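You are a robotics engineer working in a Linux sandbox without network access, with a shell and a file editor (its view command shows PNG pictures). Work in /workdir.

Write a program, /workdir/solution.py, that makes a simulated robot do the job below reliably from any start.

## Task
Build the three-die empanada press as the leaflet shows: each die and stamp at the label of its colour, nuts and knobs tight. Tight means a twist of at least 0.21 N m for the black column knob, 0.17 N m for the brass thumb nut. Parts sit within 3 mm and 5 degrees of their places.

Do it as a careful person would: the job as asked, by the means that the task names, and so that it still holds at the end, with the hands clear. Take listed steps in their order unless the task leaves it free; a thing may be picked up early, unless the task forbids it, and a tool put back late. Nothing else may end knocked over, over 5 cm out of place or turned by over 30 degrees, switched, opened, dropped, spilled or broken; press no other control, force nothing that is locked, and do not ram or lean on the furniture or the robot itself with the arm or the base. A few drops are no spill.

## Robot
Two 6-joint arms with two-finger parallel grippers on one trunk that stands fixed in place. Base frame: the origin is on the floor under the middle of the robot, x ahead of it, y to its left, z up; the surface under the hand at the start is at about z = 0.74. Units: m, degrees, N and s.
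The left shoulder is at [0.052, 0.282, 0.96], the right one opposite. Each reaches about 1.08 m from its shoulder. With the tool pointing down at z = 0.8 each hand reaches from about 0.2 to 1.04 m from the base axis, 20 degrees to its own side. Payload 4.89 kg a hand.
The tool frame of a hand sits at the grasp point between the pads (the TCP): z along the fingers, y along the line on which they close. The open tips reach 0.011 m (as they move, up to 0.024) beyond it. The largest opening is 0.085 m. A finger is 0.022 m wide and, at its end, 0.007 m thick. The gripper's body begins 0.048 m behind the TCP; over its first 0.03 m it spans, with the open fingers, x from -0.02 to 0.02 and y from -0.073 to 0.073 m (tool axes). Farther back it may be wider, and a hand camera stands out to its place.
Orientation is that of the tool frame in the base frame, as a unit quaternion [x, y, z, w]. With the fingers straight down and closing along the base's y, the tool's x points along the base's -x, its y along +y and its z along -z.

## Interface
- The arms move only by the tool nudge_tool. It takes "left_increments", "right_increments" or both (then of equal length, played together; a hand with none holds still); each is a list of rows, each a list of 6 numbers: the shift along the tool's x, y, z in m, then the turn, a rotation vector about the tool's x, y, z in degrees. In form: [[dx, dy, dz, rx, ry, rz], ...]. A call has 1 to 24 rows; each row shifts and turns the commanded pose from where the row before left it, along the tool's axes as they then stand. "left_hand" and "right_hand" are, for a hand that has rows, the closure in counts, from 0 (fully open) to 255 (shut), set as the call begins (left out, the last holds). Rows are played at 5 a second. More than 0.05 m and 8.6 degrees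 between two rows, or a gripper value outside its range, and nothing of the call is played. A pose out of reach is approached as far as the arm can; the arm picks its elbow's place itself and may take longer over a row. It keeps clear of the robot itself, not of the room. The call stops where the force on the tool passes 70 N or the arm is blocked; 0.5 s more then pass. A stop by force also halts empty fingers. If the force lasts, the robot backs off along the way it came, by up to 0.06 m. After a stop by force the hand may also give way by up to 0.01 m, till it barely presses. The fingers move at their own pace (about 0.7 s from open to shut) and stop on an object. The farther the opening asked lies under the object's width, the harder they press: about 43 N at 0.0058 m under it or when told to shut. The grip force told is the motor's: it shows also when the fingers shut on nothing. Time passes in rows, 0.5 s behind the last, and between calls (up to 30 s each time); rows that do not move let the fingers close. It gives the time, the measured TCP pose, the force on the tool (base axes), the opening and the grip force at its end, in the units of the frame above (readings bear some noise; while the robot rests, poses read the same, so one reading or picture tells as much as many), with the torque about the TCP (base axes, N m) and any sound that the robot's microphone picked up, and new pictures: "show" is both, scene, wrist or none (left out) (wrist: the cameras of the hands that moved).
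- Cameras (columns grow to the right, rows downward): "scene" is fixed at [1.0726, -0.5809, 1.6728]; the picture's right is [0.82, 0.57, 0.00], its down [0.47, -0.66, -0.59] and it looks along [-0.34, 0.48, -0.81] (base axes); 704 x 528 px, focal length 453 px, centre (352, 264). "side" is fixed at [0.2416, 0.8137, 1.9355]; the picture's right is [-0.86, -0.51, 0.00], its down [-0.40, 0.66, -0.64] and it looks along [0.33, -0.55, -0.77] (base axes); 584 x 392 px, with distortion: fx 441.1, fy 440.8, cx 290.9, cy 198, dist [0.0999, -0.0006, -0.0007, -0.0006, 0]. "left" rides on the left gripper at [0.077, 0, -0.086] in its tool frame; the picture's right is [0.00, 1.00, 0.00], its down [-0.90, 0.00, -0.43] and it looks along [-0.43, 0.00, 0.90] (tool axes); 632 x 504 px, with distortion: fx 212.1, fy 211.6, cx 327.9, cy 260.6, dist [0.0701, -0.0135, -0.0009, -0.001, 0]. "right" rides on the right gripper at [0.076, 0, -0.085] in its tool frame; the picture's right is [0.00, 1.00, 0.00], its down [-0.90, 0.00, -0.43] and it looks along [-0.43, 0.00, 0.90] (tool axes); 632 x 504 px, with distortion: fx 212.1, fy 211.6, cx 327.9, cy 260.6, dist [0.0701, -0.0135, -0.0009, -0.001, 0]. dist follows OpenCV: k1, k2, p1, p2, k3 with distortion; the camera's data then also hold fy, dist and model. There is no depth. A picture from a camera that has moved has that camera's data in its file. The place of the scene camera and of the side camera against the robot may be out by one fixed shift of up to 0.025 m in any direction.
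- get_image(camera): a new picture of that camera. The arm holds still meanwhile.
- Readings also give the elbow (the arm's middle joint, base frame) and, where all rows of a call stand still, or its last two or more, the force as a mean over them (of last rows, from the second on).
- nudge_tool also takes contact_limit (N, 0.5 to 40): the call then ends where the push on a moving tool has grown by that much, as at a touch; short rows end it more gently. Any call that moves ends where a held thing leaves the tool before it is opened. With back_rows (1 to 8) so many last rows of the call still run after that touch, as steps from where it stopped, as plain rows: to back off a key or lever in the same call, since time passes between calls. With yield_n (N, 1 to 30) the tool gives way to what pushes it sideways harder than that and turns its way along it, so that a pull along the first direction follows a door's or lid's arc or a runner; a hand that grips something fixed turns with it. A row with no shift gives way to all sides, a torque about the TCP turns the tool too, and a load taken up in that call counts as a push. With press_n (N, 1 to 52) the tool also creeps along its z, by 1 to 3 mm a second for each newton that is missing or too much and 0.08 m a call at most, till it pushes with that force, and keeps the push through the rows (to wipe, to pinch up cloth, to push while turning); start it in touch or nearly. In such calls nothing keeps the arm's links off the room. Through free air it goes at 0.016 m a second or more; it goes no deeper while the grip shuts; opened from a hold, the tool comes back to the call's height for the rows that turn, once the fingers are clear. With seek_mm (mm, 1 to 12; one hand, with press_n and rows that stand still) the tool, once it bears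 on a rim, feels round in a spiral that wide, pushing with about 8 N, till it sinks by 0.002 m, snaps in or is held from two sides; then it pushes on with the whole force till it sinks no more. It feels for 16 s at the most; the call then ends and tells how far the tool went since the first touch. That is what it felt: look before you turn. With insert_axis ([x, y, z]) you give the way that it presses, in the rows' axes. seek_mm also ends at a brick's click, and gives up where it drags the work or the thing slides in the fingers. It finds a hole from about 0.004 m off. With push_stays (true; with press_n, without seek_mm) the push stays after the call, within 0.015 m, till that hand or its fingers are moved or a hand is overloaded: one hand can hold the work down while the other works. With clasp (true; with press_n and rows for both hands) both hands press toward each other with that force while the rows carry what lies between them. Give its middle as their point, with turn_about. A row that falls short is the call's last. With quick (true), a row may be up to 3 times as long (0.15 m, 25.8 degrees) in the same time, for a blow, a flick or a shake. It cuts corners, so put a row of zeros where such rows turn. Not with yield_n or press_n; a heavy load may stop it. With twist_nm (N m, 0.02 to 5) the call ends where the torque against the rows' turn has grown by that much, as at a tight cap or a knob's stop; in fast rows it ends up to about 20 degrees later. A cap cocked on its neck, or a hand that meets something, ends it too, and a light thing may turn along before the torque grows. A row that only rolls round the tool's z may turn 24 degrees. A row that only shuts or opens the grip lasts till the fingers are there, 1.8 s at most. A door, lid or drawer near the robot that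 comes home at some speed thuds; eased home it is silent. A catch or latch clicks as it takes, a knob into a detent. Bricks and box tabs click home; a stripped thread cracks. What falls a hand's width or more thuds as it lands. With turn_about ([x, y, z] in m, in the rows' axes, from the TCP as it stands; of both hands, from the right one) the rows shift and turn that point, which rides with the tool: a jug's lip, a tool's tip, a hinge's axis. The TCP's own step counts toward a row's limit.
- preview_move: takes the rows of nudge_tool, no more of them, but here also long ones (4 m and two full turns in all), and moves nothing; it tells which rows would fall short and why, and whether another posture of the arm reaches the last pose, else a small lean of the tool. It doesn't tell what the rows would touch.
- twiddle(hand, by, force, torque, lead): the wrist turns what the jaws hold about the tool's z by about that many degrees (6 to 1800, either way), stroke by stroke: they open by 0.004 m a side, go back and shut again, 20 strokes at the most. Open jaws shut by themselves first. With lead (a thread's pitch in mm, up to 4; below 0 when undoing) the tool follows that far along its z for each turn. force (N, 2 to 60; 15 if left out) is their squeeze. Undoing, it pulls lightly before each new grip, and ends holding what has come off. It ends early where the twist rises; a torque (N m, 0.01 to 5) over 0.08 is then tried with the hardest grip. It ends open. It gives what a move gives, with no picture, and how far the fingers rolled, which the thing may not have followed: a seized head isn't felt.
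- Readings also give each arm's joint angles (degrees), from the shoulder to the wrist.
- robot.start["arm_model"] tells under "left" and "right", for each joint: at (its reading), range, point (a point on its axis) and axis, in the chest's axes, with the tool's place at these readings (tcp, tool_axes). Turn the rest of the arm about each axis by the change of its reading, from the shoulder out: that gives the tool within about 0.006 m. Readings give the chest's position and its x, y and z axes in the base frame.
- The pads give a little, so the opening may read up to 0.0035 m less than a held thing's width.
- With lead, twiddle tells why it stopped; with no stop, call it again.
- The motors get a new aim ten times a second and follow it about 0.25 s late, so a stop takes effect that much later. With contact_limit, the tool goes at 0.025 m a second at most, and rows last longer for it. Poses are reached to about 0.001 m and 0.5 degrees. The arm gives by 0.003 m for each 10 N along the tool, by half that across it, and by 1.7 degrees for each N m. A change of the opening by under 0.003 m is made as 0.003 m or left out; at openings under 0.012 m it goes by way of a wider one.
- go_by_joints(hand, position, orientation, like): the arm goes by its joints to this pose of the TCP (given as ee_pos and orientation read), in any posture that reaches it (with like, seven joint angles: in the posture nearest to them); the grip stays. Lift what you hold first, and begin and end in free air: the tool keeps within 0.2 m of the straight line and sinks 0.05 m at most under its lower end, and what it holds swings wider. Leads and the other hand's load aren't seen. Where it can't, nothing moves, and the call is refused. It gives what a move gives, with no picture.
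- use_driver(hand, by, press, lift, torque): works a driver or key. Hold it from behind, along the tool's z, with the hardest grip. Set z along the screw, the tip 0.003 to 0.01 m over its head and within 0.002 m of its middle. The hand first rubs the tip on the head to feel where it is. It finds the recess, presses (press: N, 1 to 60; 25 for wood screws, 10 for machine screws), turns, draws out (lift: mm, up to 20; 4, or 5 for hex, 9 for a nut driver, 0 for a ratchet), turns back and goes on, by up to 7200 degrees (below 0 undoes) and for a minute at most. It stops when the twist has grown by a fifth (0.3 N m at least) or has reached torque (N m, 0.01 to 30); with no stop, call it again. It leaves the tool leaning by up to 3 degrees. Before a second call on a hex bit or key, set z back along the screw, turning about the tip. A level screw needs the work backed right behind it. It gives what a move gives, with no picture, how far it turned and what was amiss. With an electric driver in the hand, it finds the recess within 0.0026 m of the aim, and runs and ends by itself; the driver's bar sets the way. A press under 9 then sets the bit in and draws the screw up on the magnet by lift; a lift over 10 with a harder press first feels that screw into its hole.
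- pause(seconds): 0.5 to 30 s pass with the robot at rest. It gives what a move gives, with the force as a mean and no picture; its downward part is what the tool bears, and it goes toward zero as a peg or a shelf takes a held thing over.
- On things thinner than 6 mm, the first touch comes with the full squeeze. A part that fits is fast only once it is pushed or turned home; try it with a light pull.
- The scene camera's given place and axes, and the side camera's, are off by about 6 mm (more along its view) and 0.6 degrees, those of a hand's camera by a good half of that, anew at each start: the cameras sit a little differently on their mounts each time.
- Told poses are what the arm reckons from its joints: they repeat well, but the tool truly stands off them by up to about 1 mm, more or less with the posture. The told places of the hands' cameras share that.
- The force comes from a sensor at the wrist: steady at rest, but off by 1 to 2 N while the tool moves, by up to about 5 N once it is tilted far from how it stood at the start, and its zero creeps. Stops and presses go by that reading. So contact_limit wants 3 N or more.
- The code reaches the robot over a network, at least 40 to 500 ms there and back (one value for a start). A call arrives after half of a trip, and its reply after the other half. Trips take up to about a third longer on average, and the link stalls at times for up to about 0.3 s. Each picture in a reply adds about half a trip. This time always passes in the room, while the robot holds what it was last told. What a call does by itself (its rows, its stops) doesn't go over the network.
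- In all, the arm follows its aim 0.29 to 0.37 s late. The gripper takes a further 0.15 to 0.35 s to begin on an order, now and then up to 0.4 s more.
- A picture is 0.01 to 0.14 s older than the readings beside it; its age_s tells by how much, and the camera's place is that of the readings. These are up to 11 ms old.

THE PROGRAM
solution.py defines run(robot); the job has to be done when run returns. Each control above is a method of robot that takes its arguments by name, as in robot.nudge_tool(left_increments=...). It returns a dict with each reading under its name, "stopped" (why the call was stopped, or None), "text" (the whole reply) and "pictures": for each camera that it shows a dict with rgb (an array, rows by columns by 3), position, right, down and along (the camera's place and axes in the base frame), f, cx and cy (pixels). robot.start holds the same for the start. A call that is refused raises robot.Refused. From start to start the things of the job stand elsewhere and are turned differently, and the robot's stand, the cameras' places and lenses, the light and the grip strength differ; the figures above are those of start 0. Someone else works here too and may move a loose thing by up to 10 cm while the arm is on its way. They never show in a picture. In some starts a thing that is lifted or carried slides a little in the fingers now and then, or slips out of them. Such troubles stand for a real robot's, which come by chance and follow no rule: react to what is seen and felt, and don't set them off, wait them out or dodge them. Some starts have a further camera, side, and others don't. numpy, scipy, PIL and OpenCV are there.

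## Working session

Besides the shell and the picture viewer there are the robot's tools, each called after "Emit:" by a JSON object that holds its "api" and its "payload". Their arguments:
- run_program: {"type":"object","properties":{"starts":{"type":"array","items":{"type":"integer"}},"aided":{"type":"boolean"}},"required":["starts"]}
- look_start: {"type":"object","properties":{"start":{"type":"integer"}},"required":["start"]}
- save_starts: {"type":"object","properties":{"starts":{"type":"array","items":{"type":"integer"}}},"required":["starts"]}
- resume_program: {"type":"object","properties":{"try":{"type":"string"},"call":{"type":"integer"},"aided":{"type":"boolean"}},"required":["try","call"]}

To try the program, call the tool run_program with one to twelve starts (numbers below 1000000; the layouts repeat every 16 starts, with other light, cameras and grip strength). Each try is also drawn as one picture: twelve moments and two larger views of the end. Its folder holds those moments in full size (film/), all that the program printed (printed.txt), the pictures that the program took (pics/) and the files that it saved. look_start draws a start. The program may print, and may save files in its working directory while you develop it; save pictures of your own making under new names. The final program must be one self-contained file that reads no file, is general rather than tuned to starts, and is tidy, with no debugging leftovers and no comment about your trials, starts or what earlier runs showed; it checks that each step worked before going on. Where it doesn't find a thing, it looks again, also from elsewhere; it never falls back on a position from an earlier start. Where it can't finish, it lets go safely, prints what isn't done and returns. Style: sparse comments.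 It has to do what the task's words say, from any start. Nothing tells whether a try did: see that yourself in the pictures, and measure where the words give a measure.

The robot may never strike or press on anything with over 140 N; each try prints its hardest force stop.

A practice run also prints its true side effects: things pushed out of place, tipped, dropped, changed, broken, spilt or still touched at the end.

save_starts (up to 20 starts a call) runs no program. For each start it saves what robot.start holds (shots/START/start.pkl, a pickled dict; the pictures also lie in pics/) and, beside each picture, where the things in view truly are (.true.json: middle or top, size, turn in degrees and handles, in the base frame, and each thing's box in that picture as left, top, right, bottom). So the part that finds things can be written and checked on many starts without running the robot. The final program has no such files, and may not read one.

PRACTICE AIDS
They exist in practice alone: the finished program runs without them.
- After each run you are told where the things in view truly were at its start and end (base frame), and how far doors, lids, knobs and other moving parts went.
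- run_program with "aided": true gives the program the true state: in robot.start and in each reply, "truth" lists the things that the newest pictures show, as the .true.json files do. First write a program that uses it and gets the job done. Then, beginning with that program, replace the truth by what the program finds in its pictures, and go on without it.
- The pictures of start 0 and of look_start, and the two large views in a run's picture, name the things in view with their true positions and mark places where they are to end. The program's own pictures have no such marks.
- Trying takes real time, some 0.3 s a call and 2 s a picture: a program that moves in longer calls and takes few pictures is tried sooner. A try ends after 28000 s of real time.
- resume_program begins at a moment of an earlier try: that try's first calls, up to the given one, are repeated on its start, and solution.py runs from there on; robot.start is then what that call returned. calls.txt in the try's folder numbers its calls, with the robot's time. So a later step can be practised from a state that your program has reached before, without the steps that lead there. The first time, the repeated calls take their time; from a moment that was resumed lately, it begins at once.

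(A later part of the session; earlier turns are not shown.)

Emit:
{"api": "run_program", "payload": {"starts": [48,49,50,51,52,53,54,55,56,57,58,59]}}

```text
start 48: the program ran to its end; ended at 1783 s after 635 calls; force stops 0; side effects: none; picture: runs/027_start48/film.png
truly, at the start (base frame, m): red empanada die middle [0.641, 0.282, 0.75], turned 66.0 degrees; ejector pad middle [0.69, 0.385, 0.746], turned -113.0 degrees; red flavour stamp middle [0.678, -0.203, 0.757], turned -96.0 degrees; yellow empanada die middle [0.819, 0.201, 0.75], turned -90.0 degrees; ejector pad middle [0.664, 0.489, 0.746], turned -178.0 degrees; yellow flavour stamp middle [0.661, -0.132, 0.757], turned -109.0 degrees; green empanada die middle [0.866, 0.427, 0.75], turned -62.0 degrees; ejector pad middle [0.829, 0.059, 0.746], turned -105.0 degrees; green flavour stamp middle [0.684, -0.329, 0.757], turned -7.0 degrees; crimping platen middle [0.733, 0.043, 0.763], turned -92.0 degrees; blue clamp bar middle [0.908, 0.304, 0.745], turned -9.0 degrees; return spring middle [0.791, 0.45, 0.767], turned 59.0 degrees; stop collar middle [0.879, -0.502, 0.744], turned 31.0 degrees; return spring middle [0.648, 0.539, 0.767], turned -130.0 degrees; stop collar middle [0.65, -0.412, 0.744], turned -113.0 degrees; black column knob middle [0.873, -0.345, 0.751], turned 14.0 degrees
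truly, at the end (base frame, m): red empanada die middle [0.93, 0.11, 0.768], turned -90.0 degrees; ejector pad middle [0.934, 0.03, 0.773], turned -90.0 degrees; red flavour stamp middle [0.93, 0.111, 0.818], turned -90.0 degrees; yellow empanada die middle [0.93, 0.03, 0.768], turned -90.0 degrees; ejector pad middle [0.934, 0.11, 0.773], turned -90.0 degrees; yellow flavour stamp middle [0.93, 0.03, 0.818], turned -91.0 degrees; green empanada die middle [0.93, -0.051, 0.768], turned -90.0 degrees; ejector pad middle [0.932, -0.051, 0.773], turned -90.0 degrees; green flavour stamp middle [0.929, -0.049, 0.818], turned 0.0 degrees; crimping platen middle [0.93, 0.03, 0.831], turned -90.0 degrees; blue clamp bar middle [0.93, 0.029, 0.84], turned -91.0 degrees; return spring middle [0.93, -0.115, 0.785], turned 60.0 degrees; stop collar middle [0.93, -0.115, 0.827], turned 49.0 degrees; return spring middle [0.931, 0.175, 0.785], turned -160.0 degrees; stop collar middle [0.93, 0.175, 0.828], turned -68.0 degrees; black column knob middle [0.93, -0.115, 0.842], turned -67.0 degrees
the press is built

start 49: the program ran to its end; ended at 1789 s after 629 calls; force stops 0; side effects: none; picture: runs/027_start49/film.png
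truly, at the start (base frame, m): red empanada die middle [0.754, 0.375, 0.75], turned -84.0 degrees; ejector pad middle [0.885, 0.11, 0.746], turned 86.0 degrees; red flavour stamp middle [0.775, -0.258, 0.757], turned 58.0 degrees; yellow empanada die middle [0.777, 0.279, 0.75], turned -93.0 degrees; ejector pad middle [0.937, 0.472, 0.746], turned 96.0 degrees; yellow flavour stamp middle [0.744, -0.2, 0.757], turned 44.0 degrees; green empanada die middle [0.96, 0.351, 0.75], turned 16.0 degrees; ejector pad middle [0.7, 0.273, 0.746], turned -115.0 degrees; green flavour stamp middle [0.718, -0.264, 0.757], turned 163.0 degrees; crimping platen middle [0.74, 0.051, 0.763], turned -83.0 degrees; blue clamp bar middle [0.891, -0.053, 0.745], turned -74.0 degrees; return spring middle [0.933, 0.23, 0.767], turned -96.0 degrees; stop collar middle [0.834, -0.342, 0.744], turned -126.0 degrees; return spring middle [0.937, 0.287, 0.767], turned -61.0 degrees; stop collar middle [0.971, -0.218, 0.744], turned 61.0 degrees; black column knob middle [0.816, -0.402, 0.751], turned -35.0 degrees
truly, at the end (base frame, m): red empanada die middle [0.98, 0.11, 0.768], turned -90.0 degrees; ejector pad middle [0.984, -0.051, 0.773], turned -89.0 degrees; red flavour stamp middle [0.98, 0.109, 0.818], turned 88.0 degrees; yellow empanada die middle [0.98, 0.03, 0.768], turned -91.0 degrees; ejector pad middle [0.982, 0.109, 0.773], turned -88.0 degrees; yellow flavour stamp middle [0.979, 0.03, 0.818], turned 90.0 degrees; green empanada die middle [0.98, -0.05, 0.768], turned -90.0 degrees; ejector pad middle [0.984, 0.03, 0.773], turned -91.0 degrees; green flavour stamp middle [0.979, -0.051, 0.818], turned -179.0 degrees; crimping platen middle [0.98, 0.029, 0.831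], turned -90.0 degrees; blue clamp bar middle [0.979, 0.03, 0.84], turned 90.0 degrees; return spring middle [0.98, -0.116, 0.785], turned -116.0 degrees; stop collar middle [0.98, -0.115, 0.827], turned -124.0 degrees; return spring middle [0.979, 0.175, 0.785], turned -72.0 degrees; stop collar middle [0.98, 0.175, 0.828], turned 20.0 degrees; black column knob middle [0.98, 0.175, 0.844], turned -132.0 degrees
the press is built

start 50: the program ran to its end; ended at 1901 s after 643 calls; force stops 0; side effects: none; picture: runs/027_start50/film.png
truly, at the start (base frame, m): red empanada die middle [0.71, 0.379, 0.75], turned -85.0 degrees; ejector pad middle [0.998, 0.494, 0.746], turned 146.0 degrees; red flavour stamp middle [0.7, -0.102, 0.757], turned 65.0 degrees; yellow empanada die middle [0.797, 0.254, 0.75], turned -55.0 degrees; ejector pad middle [0.677, 0.604, 0.746], turned -78.0 degrees; yellow flavour stamp middle [0.707, -0.047, 0.757], turned 177.0 degrees; green empanada die middle [0.853, 0.362, 0.75], turned -39.0 degrees; ejector pad middle [0.695, 0.483, 0.746], turned -58.0 degrees; green flavour stamp middle [0.792, -0.235, 0.757], turned -144.0 degrees; crimping platen middle [0.686, 0.158, 0.763], turned -90.0 degrees; blue clamp bar middle [0.872, -0.02, 0.745], turned -104.0 degrees; return spring middle [0.646, 0.541, 0.767], turned -13.0 degrees; stop collar middle [0.758, 0.017, 0.744], turned 25.0 degrees; return spring middle [0.903, 0.258, 0.767], turned -19.0 degrees; stop collar middle [0.898, -0.241, 0.744], turned -106.0 degrees; black column knob middle [0.872, -0.339, 0.751], turned 153.0 degrees
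truly, at the end (base frame, m): red empanada die middle [0.98, 0.21, 0.768], turned -90.0 degrees; ejector pad middle [0.983, 0.13, 0.773], turned -89.0 degrees; red flavour stamp middle [0.981, 0.21, 0.818], turned 89.0 degrees; yellow empanada die middle [0.98, 0.13, 0.768], turned -90.0 degrees; ejector pad middle [0.984, 0.21, 0.773], turned -90.0 degrees; yellow flavour stamp middle [0.98, 0.13, 0.818], turned 180.0 degrees; green empanada die middle [0.98, 0.05, 0.768], turned -90.0 degrees; ejector pad middle [0.984, 0.049, 0.773], turned -90.0 degrees; green flavour stamp middle [0.98, 0.05, 0.818], turned -90.0 degrees; crimping platen middle [0.981, 0.129, 0.831], turned -90.0 degrees; blue clamp bar middle [0.98, 0.129, 0.84], turned -90.0 degrees; return spring middle [0.981, 0.275, 0.785], turned -43.0 degrees; stop collar middle [0.98, 0.274, 0.828], turned 39.0 degrees; return spring middle [0.979, -0.015, 0.785], turned -35.0 degrees; stop collar middle [0.98, -0.015, 0.827], turned -103.0 degrees; black column knob middle [0.98, 0.275, 0.844], turned 60.0 degrees
the press is built

start 51: the program ran to its end; ended at 1565 s after 521 calls; force stops 0; side effects: none; picture: runs/027_start51/film.png
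truly, at the start (base frame, m): red empanada die middle [0.661, 0.243, 0.75], turned -95.0 degrees; ejector pad middle [0.966, 0.368, 0.746], turned -155.0 degrees; red flavour stamp middle [0.706, -0.283, 0.757], turned -180.0 degrees; yellow empanada die middle [0.802, 0.131, 0.75], turned -88.0 degrees; ejector pad middle [0.773, 0.223, 0.746], turned 58.0 degrees; yellow flavour stamp middle [0.631, -0.294, 0.757], turned -100.0 degrees; green empanada die middle [0.986, 0.263, 0.75], turned 33.0 degrees; ejector pad middle [0.653, 0.526, 0.746], turned 103.0 degrees; green flavour stamp middle [0.694, -0.353, 0.757], turned 132.0 degrees; crimping platen middle [0.637, -0.004, 0.763], turned -94.0 degrees; blue clamp bar middle [0.768, -0.145, 0.745], turned -74.0 degrees; return spring middle [0.853, 0.46, 0.767], turned 160.0 degrees; stop collar middle [0.781, -0.396, 0.744], turned -105.0 degrees; return spring middle [0.765, 0.447, 0.767], turned 81.0 degrees; stop collar middle [0.841, -0.16, 0.744], turned 74.0 degrees; black column knob middle [0.836, -0.446, 0.751], turned 135.0 degrees
truly, at the end (base frame, m): red empanada die middle [0.93, 0.059, 0.768], turned -90.0 degrees; ejector pad middle [0.933, -0.021, 0.773], turned -91.0 degrees; red flavour stamp middle [0.93, 0.06, 0.818], turned -180.0 degrees; yellow empanada die middle [0.93, -0.021, 0.768], turned -90.0 degrees; ejector pad middle [0.932, -0.1, 0.773], turned -90.0 degrees; yellow flavour stamp middle [0.93, -0.02, 0.818], turned -89.0 degrees; green empanada die middle [0.93, -0.1, 0.768], turned -90.0 degrees; ejector pad middle [0.934, 0.059, 0.773], turned -90.0 degrees; green flavour stamp middle [0.93, -0.1, 0.818], turned 180.0 degrees; crimping platen middle [0.931,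 -0.02, 0.831], turned -90.0 degrees; blue clamp bar middle [0.93, -0.02, 0.84], turned -90.0 degrees; return spring middle [0.93, 0.125, 0.785], turned 147.0 degrees; stop collar middle [0.93, -0.165, 0.827], turned -91.0 degrees; return spring middle [0.93, -0.165, 0.785], turned 81.0 degrees; stop collar middle [0.93, 0.125, 0.828], turned 84.0 degrees; black column knob middle [0.93, -0.165, 0.842], turned 46.0 degrees
the press is built

start 52: the program ran to its end; ended at 1631 s after 550 calls; force stops 0; side effects: none; picture: runs/027_start52/film.png
truly, at the start (base frame, m): red empanada die middle [0.691, 0.326, 0.75], turned -72.0 degrees; ejector pad middle [0.829, 0.508, 0.746], turned 169.0 degrees; red flavour stamp middle [0.734, -0.192, 0.757], turned 23.0 degrees; yellow empanada die middle [0.78, 0.358, 0.75], turned -73.0 degrees; ejector pad middle [0.726, 0.578, 0.746], turned -130.0 degrees; yellow flavour stamp middle [0.717, -0.136, 0.757], turned -108.0 degrees; green empanada die middle [0.901, 0.303, 0.75], turned 93.0 degrees; ejector pad middle [0.689, 0.502, 0.746], turned 116.0 degrees; green flavour stamp middle [0.701, -0.291, 0.757], turned -89.0 degrees; crimping platen middle [0.735, 0.084, 0.763], turned 100.0 degrees; blue clamp bar middle [0.854, 0.002, 0.745], turned -74.0 degrees; return spring middle [0.955, 0.393, 0.767], turned -126.0 degrees; stop collar middle [0.939, -0.196, 0.744], turned -137.0 degrees; return spring middle [0.76, 0.465, 0.767], turned 158.0 degrees; stop collar middle [0.811, -0.335, 0.744], turned -174.0 degrees; black column knob middle [0.792, -0.244, 0.751], turned -48.0 degrees
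truly, at the end (base frame, m): ejector pad middle [0.983, 0.079, 0.773], turned -90.0 degrees; red flavour stamp middle [0.98, 0.159, 0.818], turned 0.0 degrees; ejector pad middle [0.983, 0.159, 0.773], turned -89.0 degrees; yellow flavour stamp middle [0.979, 0.08, 0.818], turned -90.0 degrees; ejector pad middle [0.983, -0.001, 0.773], turned 89.0 degrees; green flavour stamp middle [0.98, 0.0, 0.818], turned -91.0 degrees; crimping platen middle [0.98, 0.08, 0.831], turned -90.0 degrees; blue clamp bar middle [0.98, 0.08, 0.84], turned -90.0 degrees; return spring middle [0.98, -0.065, 0.785], turned -155.0 degrees; stop collar middle [0.98, 0.224, 0.828], turned -122.0 degrees; return spring middle [0.98, 0.225, 0.785], turned 144.0 degrees; stop collar middle [0.98, -0.065, 0.827], turned 178.0 degrees; black column knob middle [0.98, 0.225, 0.844], turned -43.0 degrees; brass thumb nut middle [0.98, 0.12, 0.854], turned -118.0 degrees; black column knob middle [0.98, -0.065, 0.843], turned -30.0 degrees; brass thumb nut middle [0.98, 0.04, 0.854], turned -59.0 degrees
pad 3: the pad slipped out of the left hand
pad 3: the left arm was stopped: stopped in row 1 (left hand): the held thing left the tool; the commanded pose is now the measured one
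the press is built

start 53: the program ran to its end; ended at 1691 s after 541 calls; force stops 0; side effects: none; picture: runs/027_start53/film.png
truly, at the start (base frame, m): red empanada die middle [0.663, 0.246, 0.75], turned 73.0 degrees; ejector pad middle [0.788, 0.483, 0.746], turned 29.0 degrees; red flavour stamp middle [0.637, -0.214, 0.757], turned 48.0 degrees; yellow empanada die middle [0.738, 0.274, 0.75], turned 89.0 degrees; ejector pad middle [0.817, 0.279, 0.746], turned 85.0 degrees; yellow flavour stamp middle [0.706, -0.252, 0.757], turned -124.0 degrees; green empanada die middle [0.846, 0.189, 0.75], turned -133.0 degrees; ejector pad middle [0.879, 0.376, 0.746], turned 136.0 degrees; green flavour stamp middle [0.681, -0.306, 0.757], turned 16.0 degrees; crimping platen middle [0.652, -0.02, 0.763], turned -90.0 degrees; blue clamp bar middle [0.804, -0.048, 0.745], turned -108.0 degrees; return spring middle [0.789, 0.344, 0.767], turned 17.0 degrees; stop collar middle [0.87, -0.329, 0.744], turned 52.0 degrees; return spring middle [0.637, 0.481, 0.767], turned -172.0 degrees; stop collar middle [0.811, -0.179, 0.744], turned 2.0 degrees; black column knob middle [0.659, -0.362, 0.751], turned -128.0 degrees
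truly, at the end (base frame, m): red empanada die middle [0.93, 0.06, 0.768], turned -90.0 degrees; ejector pad middle [0.932, 0.06, 0.773], turned -92.0 degrees; red flavour stamp middle [0.93, 0.06, 0.818], turned 90.0 degrees; yellow empanada die middle [0.93, -0.02, 0.768], turned -90.0 degrees; ejector pad middle [0.933, -0.1, 0.773], turned -91.0 degrees; yellow flavour stamp middle [0.93, -0.02, 0.818], turned -92.0 degrees; green empanada die middle [0.93, -0.1, 0.768], turned -90.0 degrees; ejector pad middle [0.932, -0.02, 0.773], turned -92.0 degrees; green flavour stamp middle [0.93, -0.1, 0.818], turned 1.0 degrees; crimping platen middle [0.93, -0.02, 0.831], turned -90.0 degrees; blue clamp bar middle [0.93, -0.02, 0.84], turned -90.0 degrees; return spring middle [0.93, -0.164, 0.785], turned -12.0 degrees; stop collar middle [0.93, -0.165, 0.827], turned 53.0 degrees; stop collar middle [0.93, 0.125, 0.828], turned 17.0 degrees; black column knob middle [0.93, 0.125, 0.844], turned -120.0 degrees; brass thumb nut middle [0.93, 0.02, 0.854], turned -150.0 degrees
the press is built

start 54: the program ran to its end; ended at 2217 s after 771 calls; force stops 0; side effects: none; picture: runs/027_start54/film.png
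truly, at the start (base frame, m): red empanada die middle [0.712, 0.431, 0.75], turned -48.0 degrees; ejector pad middle [0.719, 0.546, 0.746], turned 120.0 degrees; red flavour stamp middle [0.653, -0.111, 0.757], turned 39.0 degrees; yellow empanada die middle [0.766, 0.325, 0.75], turned -83.0 degrees; ejector pad middle [0.808, 0.49, 0.746], turned -85.0 degrees; yellow flavour stamp middle [0.768, -0.231, 0.757], turned 52.0 degrees; green empanada die middle [0.893, 0.282, 0.75], turned -84.0 degrees; ejector pad middle [0.797, 0.224, 0.746], turned 155.0 degrees; green flavour stamp middle [0.793, -0.332, 0.757], turned -89.0 degrees; crimping platen middle [0.704, 0.101, 0.763], turned -89.0 degrees; blue clamp bar middle [0.769, -0.032, 0.745], turned -88.0 degrees; return spring middle [0.846, 0.354, 0.767], turned 75.0 degrees; stop collar middle [0.855, 0.058, 0.744], turned 108.0 degrees; return spring middle [0.84, 0.134, 0.767], turned -2.0 degrees; stop collar middle [0.844, -0.145, 0.744], turned 48.0 degrees; black column knob middle [0.68, -0.284, 0.751], turned -108.0 degrees
truly, at the end (base frame, m): red empanada die middle [0.98, 0.109, 0.768], turned -90.0 degrees; ejector pad middle [0.982, 0.109, 0.773], turned -89.0 degrees; yellow empanada die middle [0.98, 0.029, 0.768], turned -90.0 degrees; ejector pad middle [0.984, 0.029, 0.773], turned -90.0 degrees; yellow flavour stamp middle [0.98, 0.029, 0.818], turned 90.0 degrees; green empanada die middle [0.98, -0.05, 0.768], turned -90.0 degrees; green flavour stamp middle [0.981, -0.051, 0.818], turned -90.0 degrees; crimping platen middle [0.98, 0.029, 0.831], turned -90.0 degrees; blue clamp bar middle [0.981, 0.029, 0.84], turned -89.0 degrees; return spring middle [0.979, 0.175,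 0.785], turned 60.0 degrees; stop collar middle [0.98, 0.175, 0.828], turned 107.0 degrees; return spring middle [0.981, -0.115, 0.785], turned -16.0 degrees; stop collar middle [0.98, -0.115, 0.827], turned 40.0 degrees; black column knob middle [0.98, 0.175, 0.844], turned -99.0 degrees; brass thumb nut middle [0.98, -0.011, 0.854], turned 54.0 degrees; black column knob middle [0.98, -0.115, 0.842], turned 13.0 degrees
stamp 1: the red stamp slipped out of the left hand
bar: the bar does not sit in the fingers as it should
nut 1: the nut slipped out of the left hand
the press is built

start 55: the program ran to its end; ended at 1589 s after 558 calls; force stops 0; side effects: none; picture: runs/027_start55/film.png
truly, at the start (base frame, m): red empanada die middle [0.639, 0.24, 0.75], turned -39.0 degrees; ejector pad middle [0.793, 0.327, 0.746], turned -145.0 degrees; red flavour stamp middle [0.684, -0.232, 0.757], turned 86.0 degrees; yellow empanada die middle [0.738, 0.105, 0.75], turned -106.0 degrees; ejector pad middle [0.765, 0.015, 0.746], turned -87.0 degrees; yellow flavour stamp middle [0.733, -0.306, 0.757], turned -57.0 degrees; green empanada die middle [0.768, 0.213, 0.75], turned 25.0 degrees; ejector pad middle [0.827, 0.395, 0.746], turned 12.0 degrees; green flavour stamp middle [0.677, -0.31, 0.757], turned 106.0 degrees; crimping platen middle [0.649, -0.027, 0.763], turned -87.0 degrees; blue clamp bar middle [0.812, -0.152, 0.745], turned 90.0 degrees; return spring middle [0.859, 0.321, 0.767], turned 153.0 degrees; stop collar middle [0.91, -0.375, 0.744], turned -56.0 degrees; return spring middle [0.718, 0.351, 0.767], turned 108.0 degrees; stop collar middle [0.839, -0.003, 0.744], turned 132.0 degrees; black column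 knob middle [0.811, -0.459, 0.751], turned -127.0 degrees
truly, at the end (base frame, m): red empanada die middle [0.93, 0.061, 0.768], turned -90.0 degrees; ejector pad middle [0.933, -0.021, 0.773], turned -91.0 degrees; red flavour stamp middle [0.93, 0.06, 0.818], turned 88.0 degrees; yellow empanada die middle [0.929, -0.02, 0.768], turned -90.0 degrees; ejector pad middle [0.933, -0.1, 0.773], turned -91.0 degrees; yellow flavour stamp middle [0.931, -0.02, 0.818], turned 4.0 degrees; green empanada die middle [0.93, -0.1, 0.768], turned -90.0 degrees; ejector pad middle [0.933, 0.061, 0.773], turned -89.0 degrees; green flavour stamp middle [0.931, -0.099, 0.818], turned 90.0 degrees; crimping platen middle [0.931, -0.02, 0.831], turned -90.0 degrees; blue clamp bar middle [0.931, -0.02, 0.84], turned 90.0 degrees; return spring middle [0.929, -0.165, 0.785], turned 124.0 degrees; stop collar middle [0.93, -0.165, 0.827], turned -40.0 degrees; return spring middle [0.931, 0.125, 0.785], turned 91.0 degrees; stop collar middle [0.931, 0.125, 0.828], turned 132.0 degrees; black column knob middle [0.93, -0.165, 0.843], turned -114.0 degrees
the press is built

start 56: the program ran to its end; ended at 2482 s after 795 calls; force stops 0; side effects: none; picture: runs/027_start56/film.png
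truly, at the start (base frame, m): red empanada die middle [0.645, 0.328, 0.75], turned 74.0 degrees; ejector pad middle [0.862, 0.554, 0.746], turned 24.0 degrees; red flavour stamp middle [0.621, -0.131, 0.757], turned 19.0 degrees; yellow empanada die middle [0.755, 0.365, 0.75], turned -141.0 degrees; ejector pad middle [0.689, 0.557, 0.746], turned -132.0 degrees; yellow flavour stamp middle [0.789, -0.237, 0.757], turned -172.0 degrees; green empanada die middle [0.941, 0.447, 0.75], turned 59.0 degrees; ejector pad middle [0.795, 0.474, 0.746], turned 42.0 degrees; green flavour stamp middle [0.623, -0.319, 0.757], turned 137.0 degrees; crimping platen middle [0.67, 0.082, 0.763], turned -86.0 degrees; blue clamp bar middle [0.788, 0.185, 0.745], turned 58.0 degrees; return spring middle [0.711, 0.633, 0.767], turned 66.0 degrees; stop collar middle [0.623, -0.415, 0.744], turned -20.0 degrees; return spring middle [0.84, 0.334, 0.767], turned -139.0 degrees; stop collar middle [0.832, -0.07, 0.744], turned 62.0 degrees; black column knob middle [0.828, -0.299, 0.751], turned -94.0 degrees
truly, at the end (base frame, m): red empanada die middle [0.93, 0.16, 0.768], turned -90.0 degrees; ejector pad middle [0.933, 0.08, 0.773], turned -89.0 degrees; red flavour stamp middle [0.93, 0.16, 0.818], turned 1.0 degrees; yellow empanada die middle [0.93, 0.08, 0.768], turned -90.0 degrees; ejector pad middle [0.933, 0.16, 0.773], turned -90.0 degrees; yellow flavour stamp middle [0.93, 0.08, 0.818], turned -180.0 degrees; green empanada die middle [0.93, 0.0, 0.768], turned -90.0 degrees; ejector pad middle [0.933, 0.0, 0.773], turned -91.0 degrees; green flavour stamp middle [0.931, 0.0, 0.818], turned 176.0 degrees; crimping platen middle [0.931, 0.08, 0.831], turned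 -90.0 degrees; blue clamp bar middle [0.931, 0.079, 0.84], turned 90.0 degrees; return spring middle [0.931, 0.225, 0.785], turned 36.0 degrees; stop collar middle [0.93, -0.065, 0.827], turned 9.0 degrees; return spring middle [0.931, -0.066, 0.785], turned -168.0 degrees; stop collar middle [0.93, 0.225, 0.828], turned 81.0 degrees; black column knob middle [0.93, 0.225, 0.844], turned -84.0 degrees
die 3: the green die slipped out of the left hand
pad 1: the pad slipped out of the left hand
stamp 2: the yellow stamp slipped out of the left hand
the press is built

start 57: the program ran to its end; ended at 1986 s after 665 calls; force stops 0; side effects: none; picture: runs/027_start57/film.png
truly, at the start (base frame, m): red empanada die middle [0.651, 0.261, 0.75], turned -99.0 degrees; ejector pad middle [0.96, 0.419, 0.746], turned 84.0 degrees; red flavour stamp middle [0.751, -0.239, 0.757], turned 106.0 degrees; yellow empanada die middle [0.752, 0.303, 0.75], turned 118.0 degrees; ejector pad middle [0.636, 0.345, 0.746], turned 167.0 degrees; yellow flavour stamp middle [0.678, -0.22, 0.757], turned 70.0 degrees; green empanada die middle [0.82, 0.156, 0.75], turned 114.0 degrees; ejector pad middle [0.792, 0.455, 0.746], turned 158.0 degrees; green flavour stamp middle [0.639, -0.337, 0.757], turned -85.0 degrees; crimping platen middle [0.647, 0.038, 0.763], turned -89.0 degrees; blue clamp bar middle [0.746, -0.034, 0.745], turned -68.0 degrees; return spring middle [0.743, 0.378, 0.767], turned -77.0 degrees; stop collar middle [0.988, -0.178, 0.744], turned -125.0 degrees; return spring middle [0.859, 0.238, 0.767], turned 34.0 degrees; stop collar middle [0.963, -0.334, 0.744], turned -115.0 degrees; black column knob middle [0.726, -0.367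, 0.751], turned 87.0 degrees
truly, at the end (base frame, m): red empanada die middle [0.93, 0.109, 0.768], turned -90.0 degrees; ejector pad middle [0.934, 0.03, 0.773], turned -90.0 degrees; red flavour stamp middle [0.93, 0.109, 0.818], turned 92.0 degrees; yellow empanada die middle [0.931, 0.03, 0.768], turned -90.0 degrees; ejector pad middle [0.933, -0.051, 0.773], turned -90.0 degrees; yellow flavour stamp middle [0.93, 0.029, 0.818], turned 91.0 degrees; green empanada die middle [0.93, -0.051, 0.768], turned -90.0 degrees; green flavour stamp middle [0.93, -0.051, 0.818], turned -91.0 degrees; crimping platen middle [0.93, 0.029, 0.831], turned -90.0 degrees; blue clamp bar middle [0.93, 0.03, 0.84], turned -89.0 degrees; return spring middle [0.931, 0.174, 0.785], turned -94.0 degrees; stop collar middle [0.93, 0.174, 0.828], turned -111.0 degrees; return spring middle [0.929, -0.116, 0.785], turned 19.0 degrees; stop collar middle [0.93, -0.115, 0.827], turned -113.0 degrees; black column knob middle [0.93, 0.175, 0.844], turned 95.0 degrees; brass thumb nut middle [0.93, 0.069, 0.854], turned 68.0 degrees
pad 3: the pad has slid too far in the fingers
the press is built

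start 58: the program ran to its end; ended at 1602 s after 490 calls; force stops 0; side effects: none; picture: runs/027_start58/film.png
truly, at the start (base frame, m): red empanada die middle [0.699, 0.333, 0.75], turned -117.0 degrees; ejector pad middle [0.959, 0.203, 0.746], turned 161.0 degrees; red flavour stamp middle [0.673, -0.241, 0.757], turned -94.0 degrees; yellow empanada die middle [0.694, 0.227, 0.75], turned 167.0 degrees; ejector pad middle [0.653, 0.476, 0.746], turned 51.0 degrees; yellow flavour stamp middle [0.691, -0.338, 0.757], turned -79.0 degrees; green empanada die middle [0.866, 0.26, 0.75], turned -165.0 degrees; ejector pad middle [0.866, 0.406, 0.746], turned -73.0 degrees; green flavour stamp middle [0.658, -0.485, 0.757], turned 60.0 degrees; crimping platen middle [0.629, -0.036, 0.763], turned -88.0 degrees; blue clamp bar middle [0.762, -0.019, 0.745], turned -93.0 degrees; return spring middle [0.622, 0.394, 0.767], turned -39.0 degrees; stop collar middle [0.916, -0.274, 0.744], turned -170.0 degrees; return spring middle [0.779, 0.175, 0.767], turned -51.0 degrees; stop collar middle [0.699, -0.182, 0.744], turned -48.0 degrees; black column knob middle [0.846, -0.299, 0.751], turned 138.0 degrees
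truly, at the end (base frame, m): red empanada die middle [0.93, 0.059, 0.768], turned -90.0 degrees; ejector pad middle [0.934, -0.101, 0.773], turned -90.0 degrees; red flavour stamp middle [0.93, 0.06, 0.818], turned -90.0 degrees; yellow empanada die middle [0.931, -0.02, 0.768], turned -90.0 degrees; ejector pad middle [0.932, 0.06, 0.773], turned -92.0 degrees; yellow flavour stamp middle [0.93, -0.021, 0.818], turned -89.0 degrees; green empanada die middle [0.93, -0.1, 0.768], turned -90.0 degrees; ejector pad middle [0.934, -0.019, 0.773], turned -90.0 degrees; green flavour stamp middle [0.93, -0.1, 0.818], turned 0.0 degrees; crimping platen middle [0.93, -0.02, 0.831], turned -90.0 degrees; blue clamp bar middle [0.931, -0.02, 0.84], turned -90.0 degrees; return spring middle [0.93, 0.125, 0.785], turned -56.0 degrees; stop collar middle [0.93, -0.165, 0.827], turned 178.0 degrees; return spring middle [0.93, -0.165, 0.785], turned -82.0 degrees; stop collar middle [0.93, 0.125, 0.828], turned -19.0 degrees; black column knob middle [0.93, 0.125, 0.844], turned 142.0 degrees
the press is built

start 59: the program ran to its end; ended at 1694 s after 562 calls; force stops 0; side effects: none; picture: runs/027_start59/film.png
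truly, at the start (base frame, m): red empanada die middle [0.703, 0.371, 0.75], turned -91.0 degrees; ejector pad middle [0.688, 0.452, 0.746], turned 172.0 degrees; red flavour stamp middle [0.686, -0.256, 0.757], turned -168.0 degrees; yellow empanada die middle [0.854, 0.215, 0.75], turned -75.0 degrees; ejector pad middle [0.883, 0.483, 0.746], turned 34.0 degrees; yellow flavour stamp middle [0.722, -0.205, 0.757], turned -104.0 degrees; green empanada die middle [0.923, 0.333, 0.75], turned -20.0 degrees; ejector pad middle [0.862, 0.013, 0.746], turned -152.0 degrees; green flavour stamp middle [0.69, -0.399, 0.757], turned 99.0 degrees; crimping platen middle [0.715, 0.104, 0.763], turned -92.0 degrees; blue clamp bar middle [0.784, 0.075, 0.745], turned -85.0 degrees; return spring middle [0.775, 0.504, 0.767], turned 97.0 degrees; stop collar middle [0.692, -0.127, 0.744], turned -177.0 degrees; return spring middle [0.83, 0.289, 0.767], turned -107.0 degrees; stop collar middle [0.873, -0.048, 0.744], turned -147.0 degrees; black column knob middle [0.785, -0.317, 0.751], turned -83.0 degrees
truly, at the end (base frame, m): red empanada die middle [0.98, 0.16, 0.768], turned -90.0 degrees; ejector pad middle [0.984, 0.079, 0.773], turned -90.0 degrees; red flavour stamp middle [0.98, 0.16, 0.818], turned -179.0 degrees; yellow empanada die middle [0.981, 0.08, 0.768], turned -90.0 degrees; ejector pad middle [0.983, 0.16, 0.773], turned -91.0 degrees; yellow flavour stamp middle [0.98, 0.08, 0.818], turned -90.0 degrees; green empanada die middle [0.979, 0.0, 0.768], turned -90.0 degrees; ejector pad middle [0.983, 0.0, 0.773], turned -91.0 degrees; green flavour stamp middle [0.981, 0.0, 0.818], turned -179.0 degrees; crimping platen middle [0.98, 0.08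, 0.831], turned -90.0 degrees; blue clamp bar middle [0.98, 0.08, 0.84], turned -90.0 degrees; return spring middle [0.98, 0.224, 0.785], turned 85.0 degrees; stop collar middle [0.98, -0.065, 0.827], turned -172.0 degrees; return spring middle [0.979, -0.064, 0.785], turned -138.0 degrees; stop collar middle [0.98, 0.225, 0.828], turned -133.0 degrees; black column knob middle [0.98, 0.225, 0.844], turned -86.0 degrees
pad 1: the fingers missed the pad
the press is built
```

```bash
cd /workdir; awk '/DONE pad 2/,/DONE pad 3/' runs/027_start52/log.txt | cut -c1-200; for s in 48 49 50 51 52 53 54 55 56 57 58 59; do echo $s $(grep -c "heard" runs/027_start$s/log.txt) $(grep "heard" runs/027_start$s/log.txt | cut -c1-80 | head -5); done
```

```text
94 258 DONE pad 2 cpu 50
94 258 plan pad (left,(-5.00,-2.00),6,35,180) -103 [0.76 0.28]
96 266 refit pad [-0.058 -0.37] 0.06 0.98 36
99 271 grasp pad [-0.27 -0.12 0.38] 52.40 41.80
100    ! stopped in row 9 (left hand): the held thing left the tool; the commanded pose is now the measured one
100 274 TROUBLE pad 3 the pad slipped out of the left hand
108 308 identify pad [675.7 509.5 746] 5 1.60 [676.4 509.3 739.3] 0.25
108 308 plan pad (left,(-5.00,-2.00),6,35,180) -103 [0.76 0.28]
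109 316 refit pad [-0.587 -0.27] 0.47 0.97 36
112    ! stopped in row 1 (left hand): the held thing left the tool; the commanded pose is now the measured one
112 321 TROUBLE pad 3 the left arm was stopped: stopped in row 1 (left hand): the held thing left the tool; the commanded pose is now the measured one
120 355 identify pad [703.1 493.7 746] 5 1.66 [703.3 493.9 739.6] 0.37
120 355 plan pad (left,(0.00,0.00),2.50,45,180) 180 [0.79 0.25]
121 363 refit pad [-0.226 0.229] 0.49 0.95 36
124 368 grasp pad [-0.52 0.7 -0.48] 27.20 41.80
128 381 plan pad (right,(5.00,2.00),6,45,180) 77 direct
131 391 refit pad [0.178 1.089] 0.16 0.97 36
134 397 grasp pad [0.51 -0.21 0.04] 52.40 42.00
135 400 hold pad [-0.65 -0.34 0.24] [0.02 -0.01 0.5] 0.95 0.95 30
138 404 down 6.79 [0.461 0.032] [-1.4 0.1 1.8]
141 411 touch 0.00 [-1 0.3 2]
142 412 inspect pad [-0.07 -0.49 0.44] 0.11 -0.60 0.99 36
142 412 DONE pad 3 cpu 64
48 0
49 0
50 0
51 0
52 0
53 0
54 1 347 ! heard: thud | stopped in row 7 (left hand): the held thing left the too
55 0
56 1 168 ! heard: thud | stopped in row 10 (left hand): the held thing left the to
57 0
58 0
59 0
```

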